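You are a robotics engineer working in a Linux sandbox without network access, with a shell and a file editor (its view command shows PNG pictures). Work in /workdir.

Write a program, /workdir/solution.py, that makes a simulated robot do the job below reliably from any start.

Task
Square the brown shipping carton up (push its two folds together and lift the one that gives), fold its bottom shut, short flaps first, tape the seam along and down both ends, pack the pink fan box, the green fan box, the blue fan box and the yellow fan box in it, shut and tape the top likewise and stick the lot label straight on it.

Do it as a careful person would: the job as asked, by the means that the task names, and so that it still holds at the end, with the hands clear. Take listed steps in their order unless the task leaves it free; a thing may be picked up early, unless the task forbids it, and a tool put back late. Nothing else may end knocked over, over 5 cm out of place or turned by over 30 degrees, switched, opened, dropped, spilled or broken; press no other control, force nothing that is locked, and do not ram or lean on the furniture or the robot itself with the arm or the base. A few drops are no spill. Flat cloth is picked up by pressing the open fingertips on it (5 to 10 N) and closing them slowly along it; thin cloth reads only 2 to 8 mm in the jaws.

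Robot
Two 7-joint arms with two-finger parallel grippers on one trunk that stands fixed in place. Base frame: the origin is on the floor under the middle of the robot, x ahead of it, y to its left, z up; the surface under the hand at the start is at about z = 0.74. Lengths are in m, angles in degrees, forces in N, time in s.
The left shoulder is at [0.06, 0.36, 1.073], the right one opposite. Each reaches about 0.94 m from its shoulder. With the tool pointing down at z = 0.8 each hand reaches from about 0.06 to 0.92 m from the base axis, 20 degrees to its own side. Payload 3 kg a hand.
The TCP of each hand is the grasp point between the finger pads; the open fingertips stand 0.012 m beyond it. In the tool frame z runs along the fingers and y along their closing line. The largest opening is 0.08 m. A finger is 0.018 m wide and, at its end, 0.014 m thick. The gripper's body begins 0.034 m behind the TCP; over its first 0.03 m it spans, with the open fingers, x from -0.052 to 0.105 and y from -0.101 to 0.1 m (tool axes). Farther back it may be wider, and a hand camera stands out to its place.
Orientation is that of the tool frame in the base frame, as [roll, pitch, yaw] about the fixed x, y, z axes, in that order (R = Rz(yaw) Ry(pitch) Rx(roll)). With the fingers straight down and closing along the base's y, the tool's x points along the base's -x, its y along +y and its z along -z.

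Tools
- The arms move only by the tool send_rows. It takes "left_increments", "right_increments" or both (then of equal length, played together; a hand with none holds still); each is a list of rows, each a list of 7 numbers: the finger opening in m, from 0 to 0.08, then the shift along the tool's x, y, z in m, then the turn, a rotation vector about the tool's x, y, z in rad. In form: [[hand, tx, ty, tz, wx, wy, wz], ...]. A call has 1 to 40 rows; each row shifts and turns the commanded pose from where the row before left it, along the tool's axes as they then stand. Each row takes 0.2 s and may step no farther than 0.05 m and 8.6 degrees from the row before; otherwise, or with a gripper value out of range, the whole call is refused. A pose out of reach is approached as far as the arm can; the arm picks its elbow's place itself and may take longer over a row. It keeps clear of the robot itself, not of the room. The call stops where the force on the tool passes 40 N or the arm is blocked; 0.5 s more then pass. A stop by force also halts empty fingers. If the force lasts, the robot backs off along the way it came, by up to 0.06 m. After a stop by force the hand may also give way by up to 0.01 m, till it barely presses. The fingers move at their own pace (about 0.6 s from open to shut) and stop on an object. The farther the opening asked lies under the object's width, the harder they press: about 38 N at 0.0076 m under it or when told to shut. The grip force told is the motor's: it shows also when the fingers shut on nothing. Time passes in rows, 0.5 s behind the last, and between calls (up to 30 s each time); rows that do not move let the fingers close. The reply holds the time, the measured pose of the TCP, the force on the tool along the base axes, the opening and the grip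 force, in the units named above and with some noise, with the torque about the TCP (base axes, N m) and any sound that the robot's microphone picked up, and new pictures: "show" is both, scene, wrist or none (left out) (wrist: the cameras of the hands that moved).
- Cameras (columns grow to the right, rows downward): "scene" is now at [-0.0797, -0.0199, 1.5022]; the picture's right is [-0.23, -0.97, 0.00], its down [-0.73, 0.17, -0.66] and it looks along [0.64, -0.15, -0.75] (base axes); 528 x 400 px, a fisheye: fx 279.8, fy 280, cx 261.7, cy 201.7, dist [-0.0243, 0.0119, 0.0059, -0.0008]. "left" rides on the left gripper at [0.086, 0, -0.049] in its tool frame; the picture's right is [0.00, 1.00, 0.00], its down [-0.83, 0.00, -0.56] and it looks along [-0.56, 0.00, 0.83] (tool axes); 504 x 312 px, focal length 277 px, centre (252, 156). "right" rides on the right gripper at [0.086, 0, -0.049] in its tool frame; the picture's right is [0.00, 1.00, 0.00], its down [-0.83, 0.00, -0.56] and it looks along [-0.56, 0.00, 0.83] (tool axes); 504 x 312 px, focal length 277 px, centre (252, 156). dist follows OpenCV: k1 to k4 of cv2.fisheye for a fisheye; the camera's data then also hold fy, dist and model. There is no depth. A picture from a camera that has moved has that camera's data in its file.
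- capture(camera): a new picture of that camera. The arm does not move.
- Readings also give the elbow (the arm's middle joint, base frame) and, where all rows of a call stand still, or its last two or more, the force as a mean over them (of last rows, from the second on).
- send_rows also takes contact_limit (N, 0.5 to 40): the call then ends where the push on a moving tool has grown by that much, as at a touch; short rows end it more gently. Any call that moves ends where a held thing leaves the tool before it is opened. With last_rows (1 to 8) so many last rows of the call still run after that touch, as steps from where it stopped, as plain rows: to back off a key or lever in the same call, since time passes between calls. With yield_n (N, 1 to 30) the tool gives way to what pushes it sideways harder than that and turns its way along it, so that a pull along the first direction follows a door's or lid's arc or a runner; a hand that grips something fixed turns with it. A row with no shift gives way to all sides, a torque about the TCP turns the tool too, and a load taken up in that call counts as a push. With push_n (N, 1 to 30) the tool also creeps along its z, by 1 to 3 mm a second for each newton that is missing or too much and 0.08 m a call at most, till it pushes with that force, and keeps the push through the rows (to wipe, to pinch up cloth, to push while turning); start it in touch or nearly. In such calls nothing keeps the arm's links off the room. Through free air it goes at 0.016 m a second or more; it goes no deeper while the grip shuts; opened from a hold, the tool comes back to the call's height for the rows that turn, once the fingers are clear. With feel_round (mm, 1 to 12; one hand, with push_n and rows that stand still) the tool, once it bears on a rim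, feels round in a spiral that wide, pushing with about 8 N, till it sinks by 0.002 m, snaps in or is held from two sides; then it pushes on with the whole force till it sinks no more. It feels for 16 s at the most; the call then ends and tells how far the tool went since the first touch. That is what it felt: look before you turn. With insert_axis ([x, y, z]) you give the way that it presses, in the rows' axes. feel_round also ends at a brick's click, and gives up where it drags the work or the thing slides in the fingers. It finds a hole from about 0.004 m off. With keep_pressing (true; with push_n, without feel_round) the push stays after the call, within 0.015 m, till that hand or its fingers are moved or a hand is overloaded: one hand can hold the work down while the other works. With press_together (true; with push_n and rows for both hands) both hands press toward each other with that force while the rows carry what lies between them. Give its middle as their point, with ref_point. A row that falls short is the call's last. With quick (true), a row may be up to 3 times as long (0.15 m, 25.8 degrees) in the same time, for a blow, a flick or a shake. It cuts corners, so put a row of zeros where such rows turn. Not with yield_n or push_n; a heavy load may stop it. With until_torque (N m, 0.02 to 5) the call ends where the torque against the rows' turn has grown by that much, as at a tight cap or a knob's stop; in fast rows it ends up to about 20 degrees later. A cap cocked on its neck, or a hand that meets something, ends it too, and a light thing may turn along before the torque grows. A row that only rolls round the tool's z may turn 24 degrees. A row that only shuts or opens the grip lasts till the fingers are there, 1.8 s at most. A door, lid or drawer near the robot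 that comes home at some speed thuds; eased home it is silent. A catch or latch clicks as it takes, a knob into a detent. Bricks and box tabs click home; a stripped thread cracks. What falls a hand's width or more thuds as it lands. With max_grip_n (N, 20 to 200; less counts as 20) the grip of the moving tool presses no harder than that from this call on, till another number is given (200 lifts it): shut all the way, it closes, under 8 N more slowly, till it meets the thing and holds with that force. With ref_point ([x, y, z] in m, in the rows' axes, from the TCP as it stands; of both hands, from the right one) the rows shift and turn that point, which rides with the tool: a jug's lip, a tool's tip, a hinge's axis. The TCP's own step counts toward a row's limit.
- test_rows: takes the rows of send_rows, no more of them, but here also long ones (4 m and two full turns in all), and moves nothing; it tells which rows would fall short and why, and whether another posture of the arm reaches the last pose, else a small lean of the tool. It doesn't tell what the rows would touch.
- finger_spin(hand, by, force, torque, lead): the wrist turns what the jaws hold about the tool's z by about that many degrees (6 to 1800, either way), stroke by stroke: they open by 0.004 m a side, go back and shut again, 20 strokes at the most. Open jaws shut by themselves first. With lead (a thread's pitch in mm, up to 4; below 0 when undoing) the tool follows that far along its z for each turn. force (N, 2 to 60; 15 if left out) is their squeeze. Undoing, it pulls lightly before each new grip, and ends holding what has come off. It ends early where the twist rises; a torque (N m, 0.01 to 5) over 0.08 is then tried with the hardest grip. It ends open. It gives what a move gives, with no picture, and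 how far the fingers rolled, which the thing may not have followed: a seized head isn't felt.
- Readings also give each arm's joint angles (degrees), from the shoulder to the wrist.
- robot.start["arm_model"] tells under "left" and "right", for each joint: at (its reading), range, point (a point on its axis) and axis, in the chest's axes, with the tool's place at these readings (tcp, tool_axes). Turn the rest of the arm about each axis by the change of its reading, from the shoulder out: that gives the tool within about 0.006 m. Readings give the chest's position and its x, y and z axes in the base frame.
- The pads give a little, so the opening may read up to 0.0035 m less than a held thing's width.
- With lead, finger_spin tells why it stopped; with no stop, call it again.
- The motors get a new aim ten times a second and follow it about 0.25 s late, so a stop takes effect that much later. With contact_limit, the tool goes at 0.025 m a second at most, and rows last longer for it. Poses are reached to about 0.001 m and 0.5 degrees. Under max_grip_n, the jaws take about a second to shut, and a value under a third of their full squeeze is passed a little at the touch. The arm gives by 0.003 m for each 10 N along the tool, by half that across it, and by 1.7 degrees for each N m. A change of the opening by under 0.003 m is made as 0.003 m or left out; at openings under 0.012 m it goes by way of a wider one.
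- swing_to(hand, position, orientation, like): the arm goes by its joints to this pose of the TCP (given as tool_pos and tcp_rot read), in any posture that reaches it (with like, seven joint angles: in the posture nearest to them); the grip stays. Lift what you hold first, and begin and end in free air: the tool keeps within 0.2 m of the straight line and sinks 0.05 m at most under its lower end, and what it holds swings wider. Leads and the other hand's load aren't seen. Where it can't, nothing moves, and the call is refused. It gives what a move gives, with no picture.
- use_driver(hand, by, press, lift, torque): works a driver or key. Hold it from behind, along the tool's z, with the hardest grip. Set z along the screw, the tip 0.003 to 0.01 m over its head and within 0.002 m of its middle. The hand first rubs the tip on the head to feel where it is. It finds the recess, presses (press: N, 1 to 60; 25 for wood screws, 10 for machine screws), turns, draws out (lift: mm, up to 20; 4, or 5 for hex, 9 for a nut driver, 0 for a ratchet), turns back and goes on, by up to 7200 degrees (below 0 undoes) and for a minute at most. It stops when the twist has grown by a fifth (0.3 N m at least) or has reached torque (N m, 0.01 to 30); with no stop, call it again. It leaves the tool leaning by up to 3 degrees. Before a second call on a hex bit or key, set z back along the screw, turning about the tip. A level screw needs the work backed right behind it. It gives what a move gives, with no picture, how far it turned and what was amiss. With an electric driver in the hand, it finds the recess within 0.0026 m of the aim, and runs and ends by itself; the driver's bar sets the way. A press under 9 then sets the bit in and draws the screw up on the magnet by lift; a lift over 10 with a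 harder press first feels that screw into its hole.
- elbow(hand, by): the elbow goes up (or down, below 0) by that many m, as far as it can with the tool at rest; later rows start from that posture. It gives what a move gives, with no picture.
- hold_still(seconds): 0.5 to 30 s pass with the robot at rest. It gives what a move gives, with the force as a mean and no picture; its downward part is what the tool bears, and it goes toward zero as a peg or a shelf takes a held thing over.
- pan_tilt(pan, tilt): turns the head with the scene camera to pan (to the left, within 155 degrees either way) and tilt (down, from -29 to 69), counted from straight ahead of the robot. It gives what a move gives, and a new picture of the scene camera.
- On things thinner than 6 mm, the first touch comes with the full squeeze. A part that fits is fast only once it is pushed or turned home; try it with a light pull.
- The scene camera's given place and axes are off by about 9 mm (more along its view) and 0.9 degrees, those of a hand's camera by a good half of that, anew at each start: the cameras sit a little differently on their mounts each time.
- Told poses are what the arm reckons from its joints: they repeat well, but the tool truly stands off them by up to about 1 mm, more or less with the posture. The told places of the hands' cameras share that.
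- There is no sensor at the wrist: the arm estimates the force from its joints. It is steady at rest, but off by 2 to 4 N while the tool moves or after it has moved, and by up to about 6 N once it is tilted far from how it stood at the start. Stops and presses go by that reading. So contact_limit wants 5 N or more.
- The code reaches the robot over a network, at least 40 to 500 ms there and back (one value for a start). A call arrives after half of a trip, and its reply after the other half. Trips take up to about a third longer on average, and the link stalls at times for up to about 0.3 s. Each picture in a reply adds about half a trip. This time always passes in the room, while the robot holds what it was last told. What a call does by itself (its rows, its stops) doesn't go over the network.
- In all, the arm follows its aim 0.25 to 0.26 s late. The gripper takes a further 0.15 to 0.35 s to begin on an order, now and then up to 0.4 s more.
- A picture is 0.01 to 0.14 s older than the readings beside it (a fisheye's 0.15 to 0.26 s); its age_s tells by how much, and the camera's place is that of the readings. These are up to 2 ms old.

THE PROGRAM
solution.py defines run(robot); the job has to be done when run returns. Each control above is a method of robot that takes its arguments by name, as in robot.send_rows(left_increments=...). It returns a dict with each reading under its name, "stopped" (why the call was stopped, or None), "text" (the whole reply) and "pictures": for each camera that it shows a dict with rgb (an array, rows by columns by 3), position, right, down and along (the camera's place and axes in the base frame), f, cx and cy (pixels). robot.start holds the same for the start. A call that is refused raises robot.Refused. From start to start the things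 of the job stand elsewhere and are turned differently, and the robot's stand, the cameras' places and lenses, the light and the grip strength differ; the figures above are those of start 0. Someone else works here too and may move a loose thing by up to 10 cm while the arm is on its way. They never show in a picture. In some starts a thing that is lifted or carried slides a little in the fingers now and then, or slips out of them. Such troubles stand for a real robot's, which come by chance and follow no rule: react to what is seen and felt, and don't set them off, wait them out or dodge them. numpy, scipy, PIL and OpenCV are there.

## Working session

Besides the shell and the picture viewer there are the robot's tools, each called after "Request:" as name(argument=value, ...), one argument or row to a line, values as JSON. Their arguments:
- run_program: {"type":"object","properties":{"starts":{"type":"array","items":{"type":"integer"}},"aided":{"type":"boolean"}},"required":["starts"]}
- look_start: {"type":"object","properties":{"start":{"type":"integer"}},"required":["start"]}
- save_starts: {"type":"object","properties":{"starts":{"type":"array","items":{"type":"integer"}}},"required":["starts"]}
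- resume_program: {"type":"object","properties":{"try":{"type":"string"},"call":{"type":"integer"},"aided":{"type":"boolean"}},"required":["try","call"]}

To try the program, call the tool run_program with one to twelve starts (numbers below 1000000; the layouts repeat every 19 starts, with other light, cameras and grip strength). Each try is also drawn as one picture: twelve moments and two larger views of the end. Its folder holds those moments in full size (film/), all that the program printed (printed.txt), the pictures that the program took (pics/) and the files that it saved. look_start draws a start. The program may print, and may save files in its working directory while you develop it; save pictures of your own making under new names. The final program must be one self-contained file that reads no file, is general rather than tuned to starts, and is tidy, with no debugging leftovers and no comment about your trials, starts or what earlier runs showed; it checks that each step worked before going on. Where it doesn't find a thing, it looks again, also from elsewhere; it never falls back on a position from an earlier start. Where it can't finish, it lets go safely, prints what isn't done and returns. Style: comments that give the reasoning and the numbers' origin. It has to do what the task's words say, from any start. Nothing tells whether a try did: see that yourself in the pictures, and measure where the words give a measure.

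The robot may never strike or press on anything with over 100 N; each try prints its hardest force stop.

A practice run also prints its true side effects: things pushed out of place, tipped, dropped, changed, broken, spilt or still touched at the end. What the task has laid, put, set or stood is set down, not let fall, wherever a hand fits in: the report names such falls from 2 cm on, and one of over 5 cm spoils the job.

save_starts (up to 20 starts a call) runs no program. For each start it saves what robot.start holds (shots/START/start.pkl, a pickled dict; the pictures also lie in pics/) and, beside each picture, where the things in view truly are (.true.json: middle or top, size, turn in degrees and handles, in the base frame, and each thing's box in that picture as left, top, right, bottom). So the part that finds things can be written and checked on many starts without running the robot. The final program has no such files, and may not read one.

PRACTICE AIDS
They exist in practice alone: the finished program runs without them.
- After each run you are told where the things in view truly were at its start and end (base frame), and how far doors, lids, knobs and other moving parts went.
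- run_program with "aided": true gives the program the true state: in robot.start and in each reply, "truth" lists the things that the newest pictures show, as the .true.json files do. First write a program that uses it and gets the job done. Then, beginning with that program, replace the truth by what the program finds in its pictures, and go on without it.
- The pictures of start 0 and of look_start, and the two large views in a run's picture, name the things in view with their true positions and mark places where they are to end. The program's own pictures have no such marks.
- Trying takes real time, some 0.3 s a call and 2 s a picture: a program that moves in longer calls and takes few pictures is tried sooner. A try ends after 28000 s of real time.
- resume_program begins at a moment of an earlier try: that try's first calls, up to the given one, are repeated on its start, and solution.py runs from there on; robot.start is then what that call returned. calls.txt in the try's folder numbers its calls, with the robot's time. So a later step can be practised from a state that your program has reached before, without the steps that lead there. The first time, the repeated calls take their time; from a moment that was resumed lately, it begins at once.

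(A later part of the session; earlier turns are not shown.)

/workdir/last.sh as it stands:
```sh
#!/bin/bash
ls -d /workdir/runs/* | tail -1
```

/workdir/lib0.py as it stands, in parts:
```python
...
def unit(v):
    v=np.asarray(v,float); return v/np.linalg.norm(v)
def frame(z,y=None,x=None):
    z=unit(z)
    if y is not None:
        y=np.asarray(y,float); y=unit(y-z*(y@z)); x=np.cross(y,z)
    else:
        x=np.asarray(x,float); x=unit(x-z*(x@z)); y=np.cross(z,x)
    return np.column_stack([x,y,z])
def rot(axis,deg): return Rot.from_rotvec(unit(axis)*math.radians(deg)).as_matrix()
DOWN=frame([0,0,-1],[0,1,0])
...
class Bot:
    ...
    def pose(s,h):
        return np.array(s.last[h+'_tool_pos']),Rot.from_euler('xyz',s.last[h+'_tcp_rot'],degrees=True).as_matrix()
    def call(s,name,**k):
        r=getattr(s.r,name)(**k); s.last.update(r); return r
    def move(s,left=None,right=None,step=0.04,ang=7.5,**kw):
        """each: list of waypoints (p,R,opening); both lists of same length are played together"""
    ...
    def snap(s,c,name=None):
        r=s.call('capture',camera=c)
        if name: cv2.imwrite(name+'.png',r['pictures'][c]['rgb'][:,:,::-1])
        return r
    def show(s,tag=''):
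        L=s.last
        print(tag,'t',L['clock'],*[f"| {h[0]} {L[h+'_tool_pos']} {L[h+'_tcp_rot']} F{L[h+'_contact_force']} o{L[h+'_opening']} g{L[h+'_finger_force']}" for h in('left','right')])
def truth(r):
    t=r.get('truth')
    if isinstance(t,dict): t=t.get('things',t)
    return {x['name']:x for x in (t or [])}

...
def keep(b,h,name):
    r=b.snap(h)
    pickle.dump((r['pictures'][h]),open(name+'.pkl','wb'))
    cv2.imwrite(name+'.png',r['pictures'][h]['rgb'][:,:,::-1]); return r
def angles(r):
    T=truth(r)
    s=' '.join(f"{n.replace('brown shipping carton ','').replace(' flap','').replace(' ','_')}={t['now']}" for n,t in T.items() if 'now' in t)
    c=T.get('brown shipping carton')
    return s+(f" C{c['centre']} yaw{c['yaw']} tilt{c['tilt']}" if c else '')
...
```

Request:
run_program(
  starts=[4],
  aided=true,
)

```text
start 4: the program ran to its end; ended at 57 s after 31 calls; force stops 0; side effects: pk carton right is still touched; picture: runs/011_start4/film.png
truly, at the start (base frame, m): brown shipping carton middle [0.545, -0.085, 0.742], turned -90.0 degrees; pink fan box middle [0.51, 0.115, 0.759], turned 0.0 degrees; brown shipping carton inside top [0.5, -0.085, 0.828], turned -90.0 degrees; green fan box middle [0.643, 0.307, 0.759], turned 76.0 degrees; blue fan box middle [0.512, 0.334, 0.759], turned 163.0 degrees; yellow fan box middle [0.744, 0.33, 0.759], turned -110.0 degrees; lot label middle [0.695, 0.13, 0.815], turned -90.0 degrees; brown shipping carton left wall middle [0.545, -0.05, 0.749], turned to 2.0 degrees (shut 90.0, open 0.0); brown shipping carton left bottom flap middle [0.455, -0.05, 0.749], turned to 0.0 degrees (shut 90.0, open 0.0); brown shipping carton front bottom flap middle [0.451,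 -0.085, 0.742], turned to 0.0 degrees (shut 90.0, open 0.0); brown shipping carton left top flap middle [0.635, -0.05, 0.749], turned to 0.0 degrees (shut 90.0, open 0.0); brown shipping carton back wall middle [0.545, -0.255, 0.752], turned to 178.0 degrees (shut 90.0, open 0.0); brown shipping carton front top flap middle [0.639, -0.085, 0.742], turned to 0.0 degrees (shut 90.0, open 0.0); brown shipping carton back bottom flap middle [0.451, -0.255, 0.752], turned to 0.0 degrees (shut 90.0, open 0.0); brown shipping carton back top flap middle [0.639, -0.255, 0.752], turned to 0.0 degrees (shut 90.0, open 0.0); label feeder middle [0.721, 0.13, 0.777], turned -90.0 degrees
truly, at the end (base frame, m): brown shipping carton middle [0.533, -0.1, 0.742], turned -91.0 degrees; pink fan box middle [0.51, 0.115, 0.759], turned 0.0 degrees; green fan box middle [0.643, 0.307, 0.759], turned 76.0 degrees; blue fan box middle [0.512, 0.334, 0.759], turned 163.0 degrees; yellow fan box middle [0.744, 0.33, 0.759], turned -110.0 degrees; lot label middle [0.695, 0.13, 0.815], turned -90.0 degrees; brown shipping carton right wall middle [0.532, -0.232, 0.828], turned to 82.9 degrees (shut 90.0, open 0.0); brown shipping carton right top flap middle [0.622, -0.233, 0.828], turned to -0.0 degrees (shut 90.0, open 0.0); brown shipping carton right bottom flap middle [0.442, -0.231, 0.828], turned to -0.0 degrees (shut 90.0, open 0.0); brown shipping carton back wall middle [0.533, -0.121, 0.914], turned to 97.1 degrees (shut 90.0, open 0.0); brown shipping carton back top flap middle [0.627, -0.122, 0.914], turned to 0.0 degrees (shut 90.0, open 0.0); brown shipping carton back bottom flap middle [0.439, -0.12, 0.914], turned to 0.0 degrees (shut 90.0, open 0.0); brown shipping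 carton front top flap middle [0.627, -0.101, 0.742], turned to 0.0 degrees (shut 90.0, open 0.0); brown shipping carton front bottom flap middle [0.439, -0.099, 0.742], turned to 0.0 degrees (shut 90.0, open 0.0); brown shipping carton left wall middle [0.534, 0.011, 0.828], turned to 82.9 degrees (shut 90.0, open 0.0); brown shipping carton left bottom flap middle [0.444, 0.012, 0.828], turned to 0.0 degrees (shut 90.0, open 0.0)
truly, parts that move: brown shipping carton left wall turns from 90 (shut) to 0 (open) degrees: 2 at the start, 2 to 82.9 on the way, 82.9 at the end; brown shipping carton left bottom flap turns from 90 (shut) to 0 (open) degrees: 0 at the start, 0 to 0 on the way, 0 at the end; brown shipping carton front bottom flap turns from 90 (shut) to 0 (open) degrees: 0 at the start, 0 to 0 on the way, 0 at the end; brown shipping carton left top flap turns from 90 (shut) to 0 (open) degrees: 0 at the start, 0 to 0 on the way, 0 at the end; brown shipping carton back wall turns from 90 (shut) to 0 (open) degrees: 178 at the start, 97.1 to 178 on the way, 97.1 at the end; brown shipping carton front top flap turns from 90 (shut) to 0 (open) degrees: 0 at the start, 0 to 0 on the way, 0 at the end; brown shipping carton back bottom flap turns from 90 (shut) to 0 (open) degrees: 0 at the start, 0 to 0 on the way, 0 at the end; brown shipping carton back top flap turns from 90 (shut) to 0 (open) degrees: 0 at the start, 0 to 0 on the way, 0 at the end
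-0.3815, 0.8194] [-179.8, 0.0, -90.5] F[0.8, -10.2, 1.2] o0.04 g0.0
40 t 36.0 | l [0.5305, 0.0308, 0.7536] [-179.8, -0.3, 89.9] F[-1.5, 15.3, 2.3] o0.04 g0.5 | r [0.5315, -0.3576, 0.8578] [-179.7, 0.1, -90.4] F[-0.4, -8.2, 3.1] o0.04 g0.0
50 t 38.5 | l [0.5308, 0.0304, 0.7537] [179.9, 0.5, 90.0] F[-3.1, 10.7, -0.5] o0.04 g1.1 | r [0.5309, -0.3377, 0.8794] [-179.8, -9.7, -90.6] F[1.5, -7.2, 1.8] o0.04 g0.0
left_wall=51.5 left_bottom=0.0 left_top=0.0 right_bottom=-0.0 back_wall=128.6 front_bottom=0.0 back_bottom=0.0 back_top=0.0 front_top=0.0 C[0.534, -0.101, 0.742] yaw-91.0 tilt0
60 t 41.3 | l [0.5309, 0.0356, 0.7569] [179.8, 1.3, 90.1] F[-1.6, 9.0, 4.6] o0.04 g0.0 | r [0.5304, -0.3206, 0.8973] [-179.8, -20.3, -90.4] F[1.0, -7.8, -1.5] o0.04 g0.2
left_wall=57.2 left_bottom=0.0 left_top=0.0 right_bottom=-0.0 back_wall=122.8 back_bottom=0.0 back_top=0.0 front_bottom=0.0 front_top=0.0 C[0.534, -0.102, 0.744] yaw-91.0 tilt1
70 t 44.1 | l [0.5315, 0.0426, 0.7595] [179.4, 2.1, 89.8] F[-4.9, 11.7, 12.1] o0.04 g0.1 | r [0.5307, -0.2997, 0.9107] [-179.9, -30.2, -90.6] F[1.7, -10.1, -0.7] o0.04 g0.3
left_wall=64.5 left_bottom=0.0 left_top=0.0 back_wall=115.5 right_bottom=-0.0 back_bottom=0.0 back_top=0.0 front_bottom=0.0 front_top=0.0 C[0.534, -0.102, 0.745] yaw-91.0 tilt1
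80 t 46.9 | l [0.5326, 0.0506, 0.7604] [179.2, 2.8, 89.9] F[-5.1, 18.2, 17.1] o0.04 g0.0 | r [0.5308, -0.2771, 0.9193] [-179.9, -35.3, -90.7] F[1.9, -12.1, -0.2] o0.04 g0.3
left_wall=72.8 left_bottom=0.0 left_top=0.0 back_wall=107.2 right_bottom=-0.0 back_bottom=0.0 back_top=0.0 front_bottom=0.0 front_top=0.0 C[0.534, -0.102, 0.744] yaw-91.0 tilt1
88 t 49.4 | l [0.5328, 0.0566, 0.7612] [179.2, 3.2, 90.0] F[-5.5, 23.4, 16.2] o0.04 g0.0 | r [0.531, -0.2581, 0.9214] [-180.0, -35.3, -90.7] F[2.2, -13.0, -0.3] o0.04 g0.0
left_wall=80.4 left_bottom=0.0 left_top=0.0 back_wall=99.6 right_bottom=-0.0 back_bottom=0.0 back_top=0.0 front_bottom=0.0 front_top=0.0 C[0.534, -0.103, 0.743] yaw-91.0 tilt1
down t 51.5 | l [0.5329, 0.0566, 0.7613] [179.2, 3.2, 90.1] F[-4.8, 22.9, 15.6] o0.04 g0.0 | r [0.5307, -0.2574, 0.9193] [-179.8, -35.3, -90.8] F[-4.2, -14.9, 13.3] o0.04 g0.1
away t 56.0 | l [0.53, 0.2292, 1.0038] [179.9, 0.2, 90.0] F[0.5, 0.0, -3.1] o0.04 g0.0 | r [0.5313, -0.2531, 0.9149] [-179.7, -34.9, -90.4] F[1.9, -2.6, 3.1] o0.04 g0.1
right_bottom=-0.0 back_wall=97.1 back_top=0.0 back_bottom=0.0 front_top=0.0 front_bottom=0.0 left_wall=82.9 left_bottom=0.0 left_top=0.0 C[0.533, -0.1, 0.742] yaw-91.0 tilt0
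```

```bash
cd /workdir; head -16 $(./last.sh)/printed.txt | cut -c1-220
```

```text
STOP stopped in row 7 (right hand): the force on the tool changed by as much as was asked; the commanded pose now lies on the row's line, as far along as the tool got []
touch t 5.3 | l [0.4999, 0.2498, 0.9997] [-180.0, 0.0, -179.9] F[-1.2, 1.1, -0.9] o0.0801 g0.0 | r [0.5444, -0.1705, 0.7658] [-179.9, 0.0, -179.9] F[0.4, -0.5, -0.5] o0.0801 g0.2
press t 6.6 | l [0.4996, 0.2498, 0.9999] [-180.0, 0.0, -179.9] F[-1.2, 1.1, -0.9] o0.0801 g0.0 | r [0.5445, -0.1704, 0.7656] [-179.8, 0.1, -179.9] F[-4.0, -2.0, 11.6] o0.0801 g0.1
drag t 8.9 | l [0.4998, 0.2499, 0.9998] [-180.0, 0.0, -179.9] F[-1.3, 1.1, -0.9] o0.0801 g0.1 | r [0.5326, -0.1777, 0.7657] [-179.9, 0.4, -179.6] F[5.1, 3.7, 8.5] o0.0801 g0.0
drag t 11.3 | l [0.4998, 0.2499, 0.9997] [-180.0, 0.0, -179.9] F[-1.3, 1.1, -1.0] o0.0801 g0.1 | r [0.5191, -0.188, 0.7659] [-180.0, 0.4, -179.9] F[6.9, 1.7, 8.2] o0.0801 g0.0
drag t 13.7 | l [0.4999, 0.2499, 0.9997] [-180.0, 0.0, -179.9] F[-1.2, 1.2, -1.1] o0.0801 g0.1 | r [0.5041, -0.1979, 0.7658] [-180.0, 0.5, -179.8] F[6.8, 4.4, 9.3] o0.0798 g0.1
back_wall=178.0 back_bottom=0.0 front_bottom=0.0 back_top=0.0 left_wall=2.0 left_bottom=0.0 front_top=0.0 left_top=0.0 C[0.53, -0.101, 0.742] yaw-93.0 tilt0
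push t 25.4 | l [0.5304, 0.0296, 0.7542] [-179.7, -0.7, 89.4] F[-2.7, 26.9, 5.2] o0.0403 g1.1 | r [0.5318, -0.3981, 0.7535] [-179.8, -0.2, -91.5] F[2.9, -23.4, -1.7] o0.0403 g1.4
4 t 26.8 | l [0.5304, 0.0296, 0.7541] [-179.6, -0.7, 89.3] F[-2.7, 26.8, 4.7] o0.0403 g1.1 | r [0.5315, -0.3977, 0.7588] [-179.8, -0.3, -91.5] F[2.8, -25.2, -1.4] o0.0403 g1.2
10 t 28.8 | l [0.5304, 0.03, 0.7541] [-179.6, -0.7, 89.7] F[-3.0, 27.8, 6.0] o0.0403 g0.8 | r [0.5308, -0.3948, 0.777] [-179.8, -0.3, -90.6] F[1.3, -22.2, 0.8] o0.04 g0.1
15 t 30.4 | l [0.5306, 0.0305, 0.754] [-179.6, -0.5, 89.7] F[-3.3, 20.5, 4.2] o0.0403 g1.2 | r [0.5306, -0.3921, 0.7919] [-179.8, -0.1, -90.5] F[0.0, -17.3, 2.0] o0.04 g0.2
25 t 33.0 | l [0.5304, 0.0306, 0.7539] [-179.7, -0.3, 89.9] F[-0.1, 16.9, 2.5] o0.04 g0.4 | r [0.5314, -0.3815, 0.8194] [-179.8, 0.0, -90.5] F[0.8, -10.2, 1.2] o0.04 g0.0
40 t 36.0 | l [0.5305, 0.0308, 0.7536] [-179.8, -0.3, 89.9] F[-1.5, 15.3, 2.3] o0.04 g0.5 | r [0.5315, -0.3576, 0.8578] [-179.7, 0.1, -90.4] F[-0.4, -8.2, 3.1] o0.04 g0.0
50 t 38.5 | l [0.5308, 0.0304, 0.7537] [179.9, 0.5, 90.0] F[-3.1, 10.7, -0.5] o0.04 g1.1 | r [0.5309, -0.3377, 0.8794] [-179.8, -9.7, -90.6] F[1.5, -7.2, 1.8] o0.04 g0.0
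left_wall=51.5 left_bottom=0.0 left_top=0.0 right_bottom=-0.0 back_wall=128.6 front_bottom=0.0 back_bottom=0.0 back_top=0.0 front_top=0.0 C[0.534, -0.101, 0.742] yaw-91.0 tilt0
60 t 41.3 | l [0.5309, 0.0356, 0.7569] [179.8, 1.3, 90.1] F[-1.6, 9.0, 4.6] o0.04 g0.0 | r [0.5304, -0.3206, 0.8973] [-179.8, -20.3, -90.4] F[1.0, -7.8, -1.5] o0.04 g0.2
```

```bash
cd /workdir; cat > e1.py <<'E'
def run(robot):
    b=Bot(robot); b.open={'left':0.04,'right':0.04}
    p0,R=b.pose('right'); o=np.array([0,-0.22,0.7435])
    def at(a,pre): 
        v=rot(X,-(a-83))@(p0-o); u=unit(v*[0,1,1]); return o+v-u*pre
    for a in (90,100,110,120,128):
        b.move(right=(at(a,0.002),R),step=0.004); b.show(a); print(angles(b.snap('scene')))
    for a in (120,110,100,90,80,70,60,50):
        b.move(right=(at(a,0.0),R),step=0.004); b.show(a); print(angles(b.snap('scene')))
    b.move(right=(at(50,-0.05),R),step=0.01); print(angles(keep(b,'scene','a')))
    b.call('hold_still',seconds=20); print(angles(keep(b,'scene','b')))
E
cat lib0.py e1.py > solution.py; tail -3 runs/011_start4/calls.txt
```

```text
29 51.5 s send_rows
30 56.0 s send_rows
31 56.5 s capture
```

Request:
resume_program(
  try="011_start4",
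  call=31,
  aided=true,
)

```text
start 4: the program ran to its end; ended at 120 s after 30 calls; force stops 0; side effects: none; picture: runs/012_start4/film.png
truly, at the start (base frame, m): brown shipping carton middle [0.545, -0.085, 0.742], turned -90.0 degrees; pink fan box middle [0.51, 0.115, 0.759], turned 0.0 degrees; brown shipping carton inside top [0.5, -0.085, 0.828], turned -90.0 degrees; green fan box middle [0.643, 0.307, 0.759], turned 76.0 degrees; blue fan box middle [0.512, 0.334, 0.759], turned 163.0 degrees; yellow fan box middle [0.744, 0.33, 0.759], turned -110.0 degrees; lot label middle [0.695, 0.13, 0.815], turned -90.0 degrees; brown shipping carton left wall middle [0.545, -0.05, 0.749], turned to 2.0 degrees (shut 90.0, open 0.0); brown shipping carton left bottom flap middle [0.455, -0.05, 0.749], turned to 0.0 degrees (shut 90.0, open 0.0); brown shipping carton front bottom flap middle [0.451, -0.085, 0.742], turned to 0.0 degrees (shut 90.0, open 0.0); brown shipping carton left top flap middle [0.635, -0.05, 0.749], turned to 0.0 degrees (shut 90.0, open 0.0); brown shipping carton back wall middle [0.545, -0.255, 0.752], turned to 178.0 degrees (shut 90.0, open 0.0); brown shipping carton front top flap middle [0.639, -0.085, 0.742], turned to 0.0 degrees (shut 90.0, open 0.0); brown shipping carton back bottom flap middle [0.451, -0.255, 0.752], turned to 0.0 degrees (shut 90.0, open 0.0); brown shipping carton back top flap middle [0.639, -0.255, 0.752], turned to 0.0 degrees (shut 90.0, open 0.0); label feeder middle [0.721, 0.13, 0.777], turned -90.0 degrees
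truly, at the end (base frame, m): brown shipping carton middle [0.532, -0.087, 0.742], turned -90.0 degrees; pink fan box middle [0.51, 0.115, 0.759], turned 0.0 degrees; green fan box middle [0.643, 0.307, 0.759], turned 76.0 degrees; blue fan box middle [0.512, 0.334, 0.759], turned 163.0 degrees; yellow fan box middle [0.744, 0.33, 0.759], turned -110.0 degrees; lot label middle [0.695, 0.13, 0.815], turned -90.0 degrees; brown shipping carton right bottom flap middle [0.441, -0.263, 0.807], turned to -0.0 degrees (shut 90.0, open 0.0); brown shipping carton back wall middle [0.532, -0.197, 0.875], turned to 130.3 degrees (shut 90.0, open 0.0); red tape gun middle [0.589, -0.511, 0.769], turned 10.0 degrees; brown shipping carton back top flap middle [0.626, -0.198, 0.875], turned to 0.0 degrees (shut 90.0, open 0.0); brown shipping carton back bottom flap middle [0.438, -0.197, 0.875], turned to 0.0 degrees (shut 90.0, open 0.0); label feeder middle [0.721, 0.13, 0.777], turned -90.0 degrees; brown shipping carton left wall middle [0.533, -0.021, 0.81], turned to 49.7 degrees (shut 90.0, open 0.0); brown shipping carton left bottom flap middle [0.443, -0.02, 0.81], turned to 0.0 degrees (shut 90.0, open 0.0); brown shipping carton left top flap middle [0.623, -0.022, 0.809], turned to 1.4 degrees (shut 90.0, open 0.0); brown shipping carton front top flap middle [0.626, -0.088, 0.742], turned to 0.1 degrees (shut 90.0, open 0.0)
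truly, parts that move: brown shipping carton left wall turns from 90 (shut) to 0 (open) degrees: 2 at the start, 2 to 124.7 on the way, 49.7 at the end; brown shipping carton left bottom flap turns from 90 (shut) to 0 (open) degrees: 0 at the start, 0 to 0 on the way, 0 at the end; brown shipping carton front bottom flap turns from 90 (shut) to 0 (open) degrees: 0 at the start, 0 to 0.1 on the way, 0.1 at the end; brown shipping carton left top flap turns from 90 (shut) to 0 (open) degrees: 0 at the start, 0 to 1.4 on the way, 1.4 at the end; brown shipping carton back wall turns from 90 (shut) to 0 (open) degrees: 178 at the start, 55.3 to 178 on the way, 130.3 at the end; brown shipping carton front top flap turns from 90 (shut) to 0 (open) degrees: 0 at the start, 0 to 0.1 on the way, 0.1 at the end; brown shipping carton back bottom flap turns from 90 (shut) to 0 (open) degrees: 0 at the start, 0 to 0 on the way, 0 at the end; brown shipping carton back top flap turns from 90 (shut) to 0 (open) degrees: 0 at the start, 0 to 0 on the way, 0 at the end
 -1.0, -0.5] o0.04 g0.1
right_bottom=-0.0 back_wall=74.0 back_bottom=0.0 back_top=0.0 front_bottom=0.1 front_top=0.1 left_wall=106.0 left_top=1.4 left_bottom=0.0 C[0.532, -0.087, 0.742] yaw-90.0 tilt0
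100 t 80.0 | l [0.5301, 0.229, 1.0041] [179.9, 0.1, 90.0] F[-0.7, 0.1, -1.8] o0.04 g0.0 | r [0.5314, -0.2019, 0.917] [-179.9, -34.9, -90.2] F[1.4, -0.8, -0.3] o0.04 g0.0
right_bottom=-0.0 back_wall=84.2 back_bottom=0.0 back_top=0.0 front_bottom=0.1 front_top=0.1 left_wall=95.8 left_bottom=0.0 left_top=1.4 C[0.532, -0.087, 0.742] yaw-90.0 tilt0
90 t 83.1 | l [0.53, 0.229, 1.0042] [179.9, 0.1, 90.0] F[-1.0, -0.2, -1.8] o0.04 g0.1 | r [0.5306, -0.233, 0.9183] [-179.9, -34.9, -90.2] F[0.3, -1.0, -0.8] o0.04 g0.3
right_bottom=-0.0 back_wall=95.0 back_bottom=0.0 back_top=0.0 front_bottom=0.1 front_top=0.1 left_wall=85.0 left_bottom=0.0 left_top=1.4 C[0.532, -0.087, 0.742] yaw-90.0 tilt0
80 t 86.2 | l [0.5301, 0.229, 1.0041] [179.9, 0.1, 90.0] F[-0.8, -0.1, -2.0] o0.04 g0.0 | r [0.5311, -0.2625, 0.9138] [-179.9, -34.9, -90.2] F[1.5, -0.6, 1.1] o0.04 g0.2
back_wall=105.9 right_bottom=-0.0 back_bottom=0.0 back_top=0.0 front_bottom=0.1 front_top=0.1 left_wall=74.1 left_bottom=0.0 C[0.532, -0.087, 0.742] yaw-90.0 tilt0
70 t 89.3 | l [0.5301, 0.229, 1.0041] [179.9, 0.1, 90.0] F[-0.7, 0.0, -2.0] o0.04 g0.0 | r [0.5312, -0.2916, 0.9041] [-179.9, -34.9, -90.2] F[1.3, -0.6, 0.4] o0.04 g0.0
right_bottom=-0.0 back_wall=114.1 back_top=0.0 back_bottom=0.0 front_top=0.1 front_bottom=0.1 left_wall=65.9 left_bottom=0.0 C[0.532, -0.087, 0.742] yaw-90.0 tilt0
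60 t 92.5 | l [0.5301, 0.2291, 1.0041] [179.9, 0.1, 90.0] F[-0.8, 0.2, -2.2] o0.04 g0.1 | r [0.5312, -0.3186, 0.8895] [-179.9, -34.9, -90.2] F[0.4, 0.5, -0.2] o0.04 g0.1
right_bottom=-0.0 back_wall=118.6 back_top=0.0 back_bottom=0.0 front_top=0.1 front_bottom=0.1 left_wall=61.4 left_bottom=0.0 C[0.532, -0.087, 0.742] yaw-90.0 tilt0
50 t 95.5 | l [0.5301, 0.229, 1.0041] [179.9, 0.1, 90.0] F[-0.4, 0.6, -2.1] o0.04 g0.0 | r [0.5312, -0.343, 0.8698] [-179.9, -34.9, -90.2] F[0.2, -0.8, 0.0] o0.04 g0.0
right_bottom=-0.0 back_wall=130.3 back_top=0.0 back_bottom=0.0 front_top=0.1 front_bottom=0.1 left_wall=49.7 C[0.532, -0.087, 0.742] yaw-90.0 tilt0
right_bottom=-0.0 back_wall=130.3 back_top=0.0 back_bottom=0.0 left_wall=49.7 left_bottom=0.0 left_top=1.4 C[0.532, -0.087, 0.742] yaw-90.0 tilt0
right_bottom=-0.0 back_wall=130.3 back_top=0.0 back_bottom=0.0 left_wall=49.7 left_bottom=0.0 left_top=1.4 C[0.532, -0.087, 0.742] yaw-90.0 tilt0
```

```bash
cd /workdir; head -16 $(./last.sh)/printed.txt | cut -c1-220
```

```text
90 t 58.8 | l [0.53, 0.229, 1.0042] [179.8, 0.1, 90.0] F[0.2, 0.1, -2.9] o0.04 g0.1 | r [0.531, -0.2321, 0.9157] [-179.7, -34.9, -90.4] F[0.8, -3.1, 3.9] o0.0398 g0.2
right_bottom=-0.0 back_wall=90.0 back_bottom=0.0 back_top=0.0 front_bottom=0.0 front_top=0.1 left_wall=90.0 left_bottom=0.0 left_top=0.0 C[0.533, -0.099, 0.742] yaw-91.0 tilt0
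100 t 61.9 | l [0.5301, 0.229, 1.0042] [179.9, 0.1, 90.0] F[0.1, 0.0, -2.9] o0.04 g0.0 | r [0.5314, -0.2018, 0.9147] [-179.9, -34.9, -90.2] F[0.5, -2.3, -0.5] o0.04 g0.3
right_bottom=-0.0 back_wall=82.5 back_bottom=0.0 back_top=0.0 front_bottom=0.0 front_top=0.1 left_wall=97.5 left_bottom=0.0 left_top=0.0 C[0.533, -0.091, 0.742] yaw-90.0 tilt0
110 t 65.1 | l [0.5301, 0.2289, 1.0042] [179.9, 0.1, 90.0] F[0.1, 0.0, -2.9] o0.04 g0.0 | r [0.531, -0.1727, 0.9089] [-179.9, -34.9, -90.2] F[1.6, -1.6, 0.0] o0.04 g0.2
right_bottom=-0.0 back_wall=73.3 back_bottom=0.0 back_top=0.0 front_bottom=0.0 front_top=0.1 left_wall=106.7 left_bottom=0.0 left_top=0.0 C[0.532, -0.088, 0.742] yaw-90.0 tilt0
120 t 68.2 | l [0.5301, 0.229, 1.0041] [179.9, 0.1, 90.0] F[0.2, 0.1, -3.0] o0.04 g0.0 | r [0.5309, -0.1439, 0.8975] [180.0, -34.9, -90.2] F[2.2, -1.8, 0.4] o0.04 g0.0
right_wall=116.9 right_bottom=-0.0 right_top=-0.0 back_wall=63.1 back_bottom=0.0 back_top=0.0 front_bottom=0.0 front_top=0.1 left_wall=116.9 C[0.532, -0.088, 0.742] yaw-90.0 tilt0
128 t 71.1 | l [0.5301, 0.229, 1.0041] [179.9, 0.1, 90.0] F[-0.7, 0.1, -1.8] o0.04 g0.1 | r [0.531, -0.124, 0.8861] [-179.9, -34.9, -90.2] F[0.5, -0.8, 1.0] o0.04 g0.0
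right_wall=124.7 right_bottom=-0.0 right_top=-0.0 back_wall=55.3 back_bottom=0.0 back_top=0.0 front_bottom=0.1 front_top=0.1 left_wall=124.7 C[0.532, -0.087, 0.742] yaw-90.0 tilt0
120 t 74.0 | l [0.5301, 0.229, 1.0041] [179.9, 0.1, 90.0] F[-0.8, 0.1, -1.8] o0.04 g0.0 | r [0.5318, -0.1437, 0.8997] [-179.9, -34.9, -90.2] F[0.8, 0.2, 0.9] o0.04 g0.1
right_wall=116.5 right_bottom=-0.0 right_top=-0.0 back_wall=63.5 back_bottom=0.0 back_top=0.0 front_bottom=0.1 front_top=0.1 left_wall=116.5 C[0.532, -0.087, 0.742] yaw-90.0 tilt0
110 t 77.0 | l [0.5301, 0.229, 1.0041] [179.9, 0.1, 90.0] F[-0.7, 0.0, -1.9] o0.04 g0.0 | r [0.5307, -0.1724, 0.9109] [-179.9, -34.9, -90.2] F[0.8, -1.0, -0.5] o0.04 g0.1
right_bottom=-0.0 back_wall=74.0 back_bottom=0.0 back_top=0.0 front_bottom=0.1 front_top=0.1 left_wall=106.0 left_top=1.4 left_bottom=0.0 C[0.532, -0.087, 0.742] yaw-90.0 tilt0
100 t 80.0 | l [0.5301, 0.229, 1.0041] [179.9, 0.1, 90.0] F[-0.7, 0.1, -1.8] o0.04 g0.0 | r [0.5314, -0.2019, 0.917] [-179.9, -34.9, -90.2] F[1.4, -0.8, -0.3] o0.04 g0.0
right_bottom=-0.0 back_wall=84.2 back_bottom=0.0 back_top=0.0 front_bottom=0.1 front_top=0.1 left_wall=95.8 left_bottom=0.0 left_top=1.4 C[0.532, -0.087, 0.742] yaw-90.0 tilt0
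```

```bash
cd /workdir; cat > e1.py <<'E'
def run(robot):
    b=Bot(robot)
    RL=frame([0,0,-1],x=[0,1,0]); RR=frame([0,0,-1],x=[0,-1,0])
    x=0.53; yl=0.035; yr=yl-0.41
    c=np.array([-0.009,0,0.012])
    pl=np.array([x,yl-0.001,0.7415]); pr=np.array([x,yr-0.0005,0.7415])
    L=lambda d:(pl-RL@c+d,RL,0.04); Rr=lambda d:(pr-RR@c+d,RR,0.04)
    b.move(left=L([0,0.01,0.12]),right=Rr([0,-0.01,0.12]))
    b.move(left=L([0,0.008,0.01]),right=Rr([0,-0.008,0.01]),step=0.02)
    b.move(left=L([0,0.008,0]),right=Rr([0,-0.008,0]),step=0.005)
    s=0.009
    b.move(left=L(-Y*s),right=Rr(Y*s),step=0.002); b.show('push')
    c2=np.array([-0.009,0,0.0])
    for a,s,tl,ll in ((4,.009,0,0),(10,.009,0,0),(15,.006,0,0),(25,.004,0,0),(40,.003,0,0),(50,.002,10,8),(60,0.002,20,17),(72,0.002,30,24)):
        t=np.radians(a)
        sh=0.170*(1-np.cos(t))
        p=pr+np.array([0,s,0.006+0.170*np.sin(t)])
        R=rot(X,-tl)@RR; R2=rot(X,-ll)@RL
        q=pl+np.array([0,-sh-s,0.018*np.sin(np.radians(ll))])
        b.move(left=(q-R2@c,R2),right=(p-R@c2,R),step=0.004); b.show(a)
        if a>=60: print(angles(b.snap('scene')))
    p=p-Z*0.008
    b.move(right=(p-R@c2,R),step=0.004); b.show('down')
    q=q-R2@c
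    b.move(left=[(q+Y*0.03+Z*0.005,R2),(q+Y*0.08+Z*0.1,R2),(q+Y*0.3+Z*0.25,DOWN)],step=0.02); b.show('away'); r=keep(b,'scene',f'sa'); print(angles(r))
    T=truth(r); a0=T['brown shipping carton left wall']['now']
    p0,R=b.pose('right'); o=np.array([0,T['brown shipping carton']['centre'][1]-0.12,0.7435])
    def at(a,pre): 
        v=rot(X,-(a-a0))@(p0-o); u=unit(v*[0,1,1]); return o+v-u*pre
    for a in (80,90,100,110,120,130,140,150):
        b.move(right=(at(a,0.005),R),step=0.005); b.show(a)
        if a>=140 or a==100: print(angles(b.snap('scene')))
    b.move(right=[(at(a,-0.003),R) for a in (140,130,120,110,100,90)]+[(at(80,-0.04),R)],step=0.006); print(angles(b.snap('scene')))
    b.move(right=([0.5,-0.45,1.05],DOWN)); print(angles(keep(b,'scene','a')))
E
cat lib0.py e1.py > solution.py
```

```text
(no output)
```

Request:
run_program(
  starts=[4],
  aided=true,
)

```text
start 4: the program ran to its end; ended at 68 s after 33 calls; force stops 1, the hardest at 53 N; side effects: none; picture: runs/013_start4/film.png
truly, at the start (base frame, m): brown shipping carton middle [0.545, -0.085, 0.742], turned -90.0 degrees; pink fan box middle [0.51, 0.115, 0.759], turned 0.0 degrees; brown shipping carton inside top [0.5, -0.085, 0.828], turned -90.0 degrees; green fan box middle [0.643, 0.307, 0.759], turned 76.0 degrees; blue fan box middle [0.512, 0.334, 0.759], turned 163.0 degrees; yellow fan box middle [0.744, 0.33, 0.759], turned -110.0 degrees; lot label middle [0.695, 0.13, 0.815], turned -90.0 degrees; brown shipping carton left wall middle [0.545, -0.05, 0.749], turned to 2.0 degrees (shut 90.0, open 0.0); brown shipping carton left bottom flap middle [0.455, -0.05, 0.749], turned to 0.0 degrees (shut 90.0, open 0.0); brown shipping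 carton front bottom flap middle [0.451, -0.085, 0.742], turned to 0.0 degrees (shut 90.0, open 0.0); brown shipping carton left top flap middle [0.635, -0.05, 0.749], turned to 0.0 degrees (shut 90.0, open 0.0); brown shipping carton back wall middle [0.545, -0.255, 0.752], turned to 178.0 degrees (shut 90.0, open 0.0); brown shipping carton front top flap middle [0.639, -0.085, 0.742], turned to 0.0 degrees (shut 90.0, open 0.0); brown shipping carton back bottom flap middle [0.451, -0.255, 0.752], turned to 0.0 degrees (shut 90.0, open 0.0); brown shipping carton back top flap middle [0.639, -0.255, 0.752], turned to 0.0 degrees (shut 90.0, open 0.0); label feeder middle [0.721, 0.13, 0.777], turned -90.0 degrees
truly, at the end (base frame, m): brown shipping carton middle [0.541, -0.163, 0.742], turned -90.0 degrees; pink fan box middle [0.51, 0.115, 0.759], turned 0.0 degrees; green fan box middle [0.643, 0.307, 0.759], turned 76.0 degrees; blue fan box middle [0.512, 0.334, 0.759], turned 163.0 degrees; yellow fan box middle [0.744, 0.33, 0.759], turned -110.0 degrees; lot label middle [0.695, 0.13, 0.815], turned -90.0 degrees; brown shipping carton right wall middle [0.54, -0.285, 0.829], turned to 89.9 degrees (shut 90.0, open 0.0); brown shipping carton right bottom flap middle [0.45, -0.284, 0.828], turned to -0.0 degrees (shut 90.0, open 0.0); brown shipping carton right top flap middle [0.63, -0.285, 0.828], turned to -0.0 degrees (shut 90.0, open 0.0); red tape gun middle [0.589, -0.511, 0.769], turned 10.0 degrees; label feeder middle [0.721, 0.13, 0.777], turned -90.0 degrees; brown shipping carton back wall middle [0.541, -0.163, 0.915], turned to 90.1 degrees (shut 90.0, open 0.0); brown shipping carton left wall middle [0.542, -0.041, 0.829], turned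 to 89.9 degrees (shut 90.0, open 0.0); brown shipping carton back bottom flap middle [0.447, -0.162, 0.915], turned to 0.0 degrees (shut 90.0, open 0.0); brown shipping carton left bottom flap middle [0.452, -0.041, 0.829], turned to 0.0 degrees (shut 90.0, open 0.0); brown shipping carton left top flap middle [0.632, -0.042, 0.829], turned to 0.0 degrees (shut 90.0, open 0.0)
truly, parts that move: brown shipping carton left wall turns from 90 (shut) to 0 (open) degrees: 2 at the start, 2 to 135 on the way, 89.9 at the end; brown shipping carton left bottom flap turns from 90 (shut) to 0 (open) degrees: 0 at the start, 0 to 0 on the way, 0 at the end; brown shipping carton front bottom flap turns from 90 (shut) to 0 (open) degrees: 0 at the start, 0 to 0.1 on the way, 0.1 at the end; brown shipping carton left top flap turns from 90 (shut) to 0 (open) degrees: 0 at the start, 0 to 0 on the way, 0 at the end; brown shipping carton back wall turns from 90 (shut) to 0 (open) degrees: 178 at the start, 45 to 178 on the way, 90.1 at the end; brown shipping carton front top flap turns from 90 (shut) to 0 (open) degrees: 0 at the start, 0 to 0 on the way, 0 at the end; brown shipping carton back bottom flap turns from 90 (shut) to 0 (open) degrees: 0 at the start, 0 to 0 on the way, 0 at the end; brown shipping carton back top flap turns from 90 (shut) to 0 (open) degrees: 0 at the start, 0 to 0 on the way, 0 at the end
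-0.0 back_wall=104.8 back_bottom=0.0 back_top=0.0 front_bottom=0.0 front_top=0.0 left_wall=75.2 C[0.545, -0.206, 0.742] yaw-90.0 tilt0
80 t 36.1 | l [0.5294, 0.2266, 1.0069] [-180.0, 0.0, 180.0] F[-1.3, 1.2, -3.2] o0.04 g0.1 | r [0.5307, -0.3673, 0.9099] [180.0, -30.1, -89.8] F[-1.5, -3.7, 7.8] o0.04 g0.0
90 t 38.3 | l [0.5294, 0.2266, 1.0069] [-180.0, 0.0, 180.0] F[-1.3, 1.2, -3.2] o0.04 g0.1 | r [0.5307, -0.3375, 0.9133] [180.0, -30.0, -89.8] F[-0.9, -1.5, 4.6] o0.04 g0.1
100 t 40.5 | l [0.5295, 0.2265, 1.0069] [-180.0, 0.0, 180.0] F[-1.3, 1.2, -3.3] o0.04 g0.0 | r [0.5307, -0.3087, 0.9115] [-180.0, -30.1, -89.9] F[0.6, -1.9, 2.5] o0.04 g0.0
right_bottom=-0.0 back_wall=80.6 back_bottom=0.0 back_top=0.0 front_bottom=0.0 front_top=0.0 left_wall=99.4 left_bottom=0.0 C[0.545, -0.203, 0.742] yaw-90.0 tilt0
110 t 43.1 | l [0.5295, 0.2265, 1.0069] [-180.0, 0.0, 180.0] F[-1.4, 1.2, -3.2] o0.04 g0.0 | r [0.5296, -0.2794, 0.9052] [-180.0, -30.2, -89.8] F[-0.1, -1.3, 0.4] o0.04 g0.1
120 t 45.2 | l [0.5295, 0.2266, 1.0069] [-180.0, 0.0, 180.0] F[-0.9, 0.8, -3.2] o0.04 g0.1 | r [0.5299, -0.2519, 0.895] [180.0, -30.2, -89.9] F[1.0, -1.5, -0.3] o0.04 g0.0
130 t 47.4 | l [0.5295, 0.2266, 1.0069] [-180.0, 0.0, 180.0] F[-1.0, 0.9, -3.3] o0.04 g0.1 | r [0.5304, -0.2266, 0.8802] [180.0, -30.2, -89.8] F[0.6, -1.7, -0.5] o0.04 g0.0
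140 t 49.6 | l [0.5294, 0.2266, 1.0069] [-180.0, 0.0, 180.0] F[-1.1, 0.9, -3.3] o0.04 g0.0 | r [0.5298, -0.2043, 0.8609] [-179.9, -30.3, -89.9] F[1.2, -3.7, 2.0] o0.04 g0.1
right_wall=135.0 right_bottom=-0.0 right_top=-0.0 back_wall=45.0 front_bottom=0.1 front_top=0.0 back_bottom=0.0 back_top=0.0 left_wall=135.0 C[0.543, -0.18, 0.742] yaw-90.0 tilt0
STOP stopped in row 6 (right hand): the force on the tool passed its limit at 53 N (the readings are from after the stop); the commanded pose is now the measured one []
150 t 52.3 | l [0.5295, 0.2265, 1.0069] [-180.0, 0.0, 180.0] F[-0.6, 2.9, -1.8] o0.04 g0.1 | r [0.5327, -0.1942, 0.8537] [-179.4, -29.5, -90.0] F[0.4, -1.8, 3.3] o0.04 g0.0
right_wall=135.0 right_bottom=-0.0 right_top=-0.0 front_bottom=0.1 back_wall=45.0 front_top=0.0 back_bottom=0.0 back_top=0.0 left_wall=135.0 C[0.541, -0.163, 0.742] yaw-90.0 tilt0
right_bottom=-0.0 back_wall=90.1 back_bottom=0.0 back_top=0.0 front_bottom=0.1 front_top=0.0 left_wall=89.9 C[0.541, -0.163, 0.742] yaw-90.0 tilt0
right_bottom=-0.0 back_wall=90.1 left_wall=89.9 back_bottom=0.0 left_bottom=0.0 left_top=0.0 back_top=0.0 C[0.541, -0.163, 0.742] yaw-90.0 tilt0
```

```bash
cd /workdir; head -16 $(./last.sh)/printed.txt | cut -c1-220;  tail -1 $(./last.sh)/calls.txt
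```

```text
push t 9.4 | l [0.5301, 0.0429, 0.7535] [-179.7, -0.7, 90.1] F[-4.8, 24.8, 3.7] o0.04 g0.7 | r [0.5297, -0.3841, 0.7535] [180.0, -0.2, -90.1] F[-0.2, -21.4, -0.7] o0.04 g0.1
4 t 10.8 | l [0.5303, 0.0429, 0.7535] [-179.7, -0.7, 90.1] F[-4.3, 24.7, 3.5] o0.04 g0.4 | r [0.5297, -0.3839, 0.7594] [180.0, -0.3, -90.1] F[0.7, -21.8, -1.4] o0.04 g0.6
10 t 12.7 | l [0.5309, 0.0417, 0.7536] [-179.6, -0.8, 90.1] F[-2.9, 26.4, 4.1] o0.04 g0.3 | r [0.5302, -0.3833, 0.7773] [180.0, -0.2, -90.2] F[0.7, -18.6, 0.2] o0.04 g0.2
15 t 14.4 | l [0.5307, 0.0387, 0.7537] [-179.6, -0.5, 90.1] F[-1.9, 19.7, 0.9] o0.04 g0.2 | r [0.53, -0.3839, 0.792] [-179.9, -0.1, -90.1] F[0.6, -13.2, -0.2] o0.04 g0.1
25 t 16.8 | l [0.5299, 0.0277, 0.7535] [-179.7, -0.4, 90.3] F[0.2, 15.6, 1.8] o0.04 g0.6 | r [0.5301, -0.3841, 0.8203] [-179.9, 0.0, -90.0] F[0.5, -9.6, 1.7] o0.04 g0.1
40 t 19.6 | l [0.5303, 0.004, 0.7531] [-179.8, -0.4, 90.2] F[0.6, 12.3, -1.8] o0.04 g0.3 | r [0.5305, -0.3841, 0.8579] [-180.0, 0.1, -90.0] F[0.5, -6.9, 2.5] o0.04 g0.1
50 t 21.7 | l [0.53, -0.016, 0.7538] [-179.9, 7.6, 90.2] F[-0.9, 9.6, -2.6] o0.04 g0.1 | r [0.5303, -0.3838, 0.8798] [-179.9, -10.0, -90.0] F[1.2, -5.5, 1.3] o0.04 g0.2
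60 t 23.8 | l [0.5294, -0.0397, 0.7549] [-179.9, 16.8, 90.2] F[0.5, 7.8, -2.6] o0.0398 g0.1 | r [0.5301, -0.3833, 0.8976] [180.0, -19.8, -89.9] F[-0.4, -4.2, 0.3] o0.04 g0.5
left_wall=62.8 left_bottom=0.0 right_bottom=-0.0 back_wall=117.2 left_top=0.0 back_bottom=0.0 front_bottom=0.0 back_top=0.0 front_top=0.0 C[0.545, -0.172, 0.744] yaw-90.0 tilt1
72 t 26.8 | l [0.5291, -0.0728, 0.756] [-179.9, 23.8, 90.2] F[-1.0, 6.0, -1.6] o0.04 g0.1 | r [0.53, -0.3821, 0.9135] [-180.0, -30.1, -89.8] F[1.1, -3.2, 0.3] o0.04 g0.5
left_wall=76.1 right_wall=76.1 left_bottom=0.0 right_bottom=-0.0 back_wall=103.9 left_top=0.0 back_bottom=0.0 front_bottom=0.0 back_top=0.0 C[0.545, -0.207, 0.745] yaw-90.0 tilt2
down t 28.8 | l [0.5289, -0.0726, 0.7564] [-179.9, 23.9, 90.2] F[-1.4, 6.4, -2.1] o0.04 g0.0 | r [0.5309, -0.3827, 0.9108] [-180.0, -30.1, -89.8] F[-0.3, -6.9, 15.5] o0.04 g0.8
away t 34.0 | l [0.5291, 0.2266, 1.007] [180.0, 0.0, -179.8] F[-1.2, 1.1, -4.0] o0.04 g0.1 | r [0.5308, -0.3822, 0.9087] [-179.9, -30.0, -89.8] F[1.3, -4.0, 10.1] o0.04 g0.1
right_wall=75.2 right_bottom=-0.0 back_wall=104.8 back_bottom=0.0 back_top=0.0 front_bottom=0.0 front_top=0.0 left_wall=75.2 C[0.545, -0.206, 0.742] yaw-90.0 tilt0
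80 t 36.1 | l [0.5294, 0.2266, 1.0069] [-180.0, 0.0, 180.0] F[-1.3, 1.2, -3.2] o0.04 g0.1 | r [0.5307, -0.3673, 0.9099] [180.0, -30.1, -89.8] F[-1.5, -3.7, 7.8] o0.04 g0.0
90 t 38.3 | l [0.5294, 0.2266, 1.0069] [-180.0, 0.0, 180.0] F[-1.3, 1.2, -3.2] o0.04 g0.1 | r [0.5307, -0.3375, 0.9133] [180.0, -30.0, -89.8] F[-0.9, -1.5, 4.6] o0.04 g0.1
33 67.5 s capture
```

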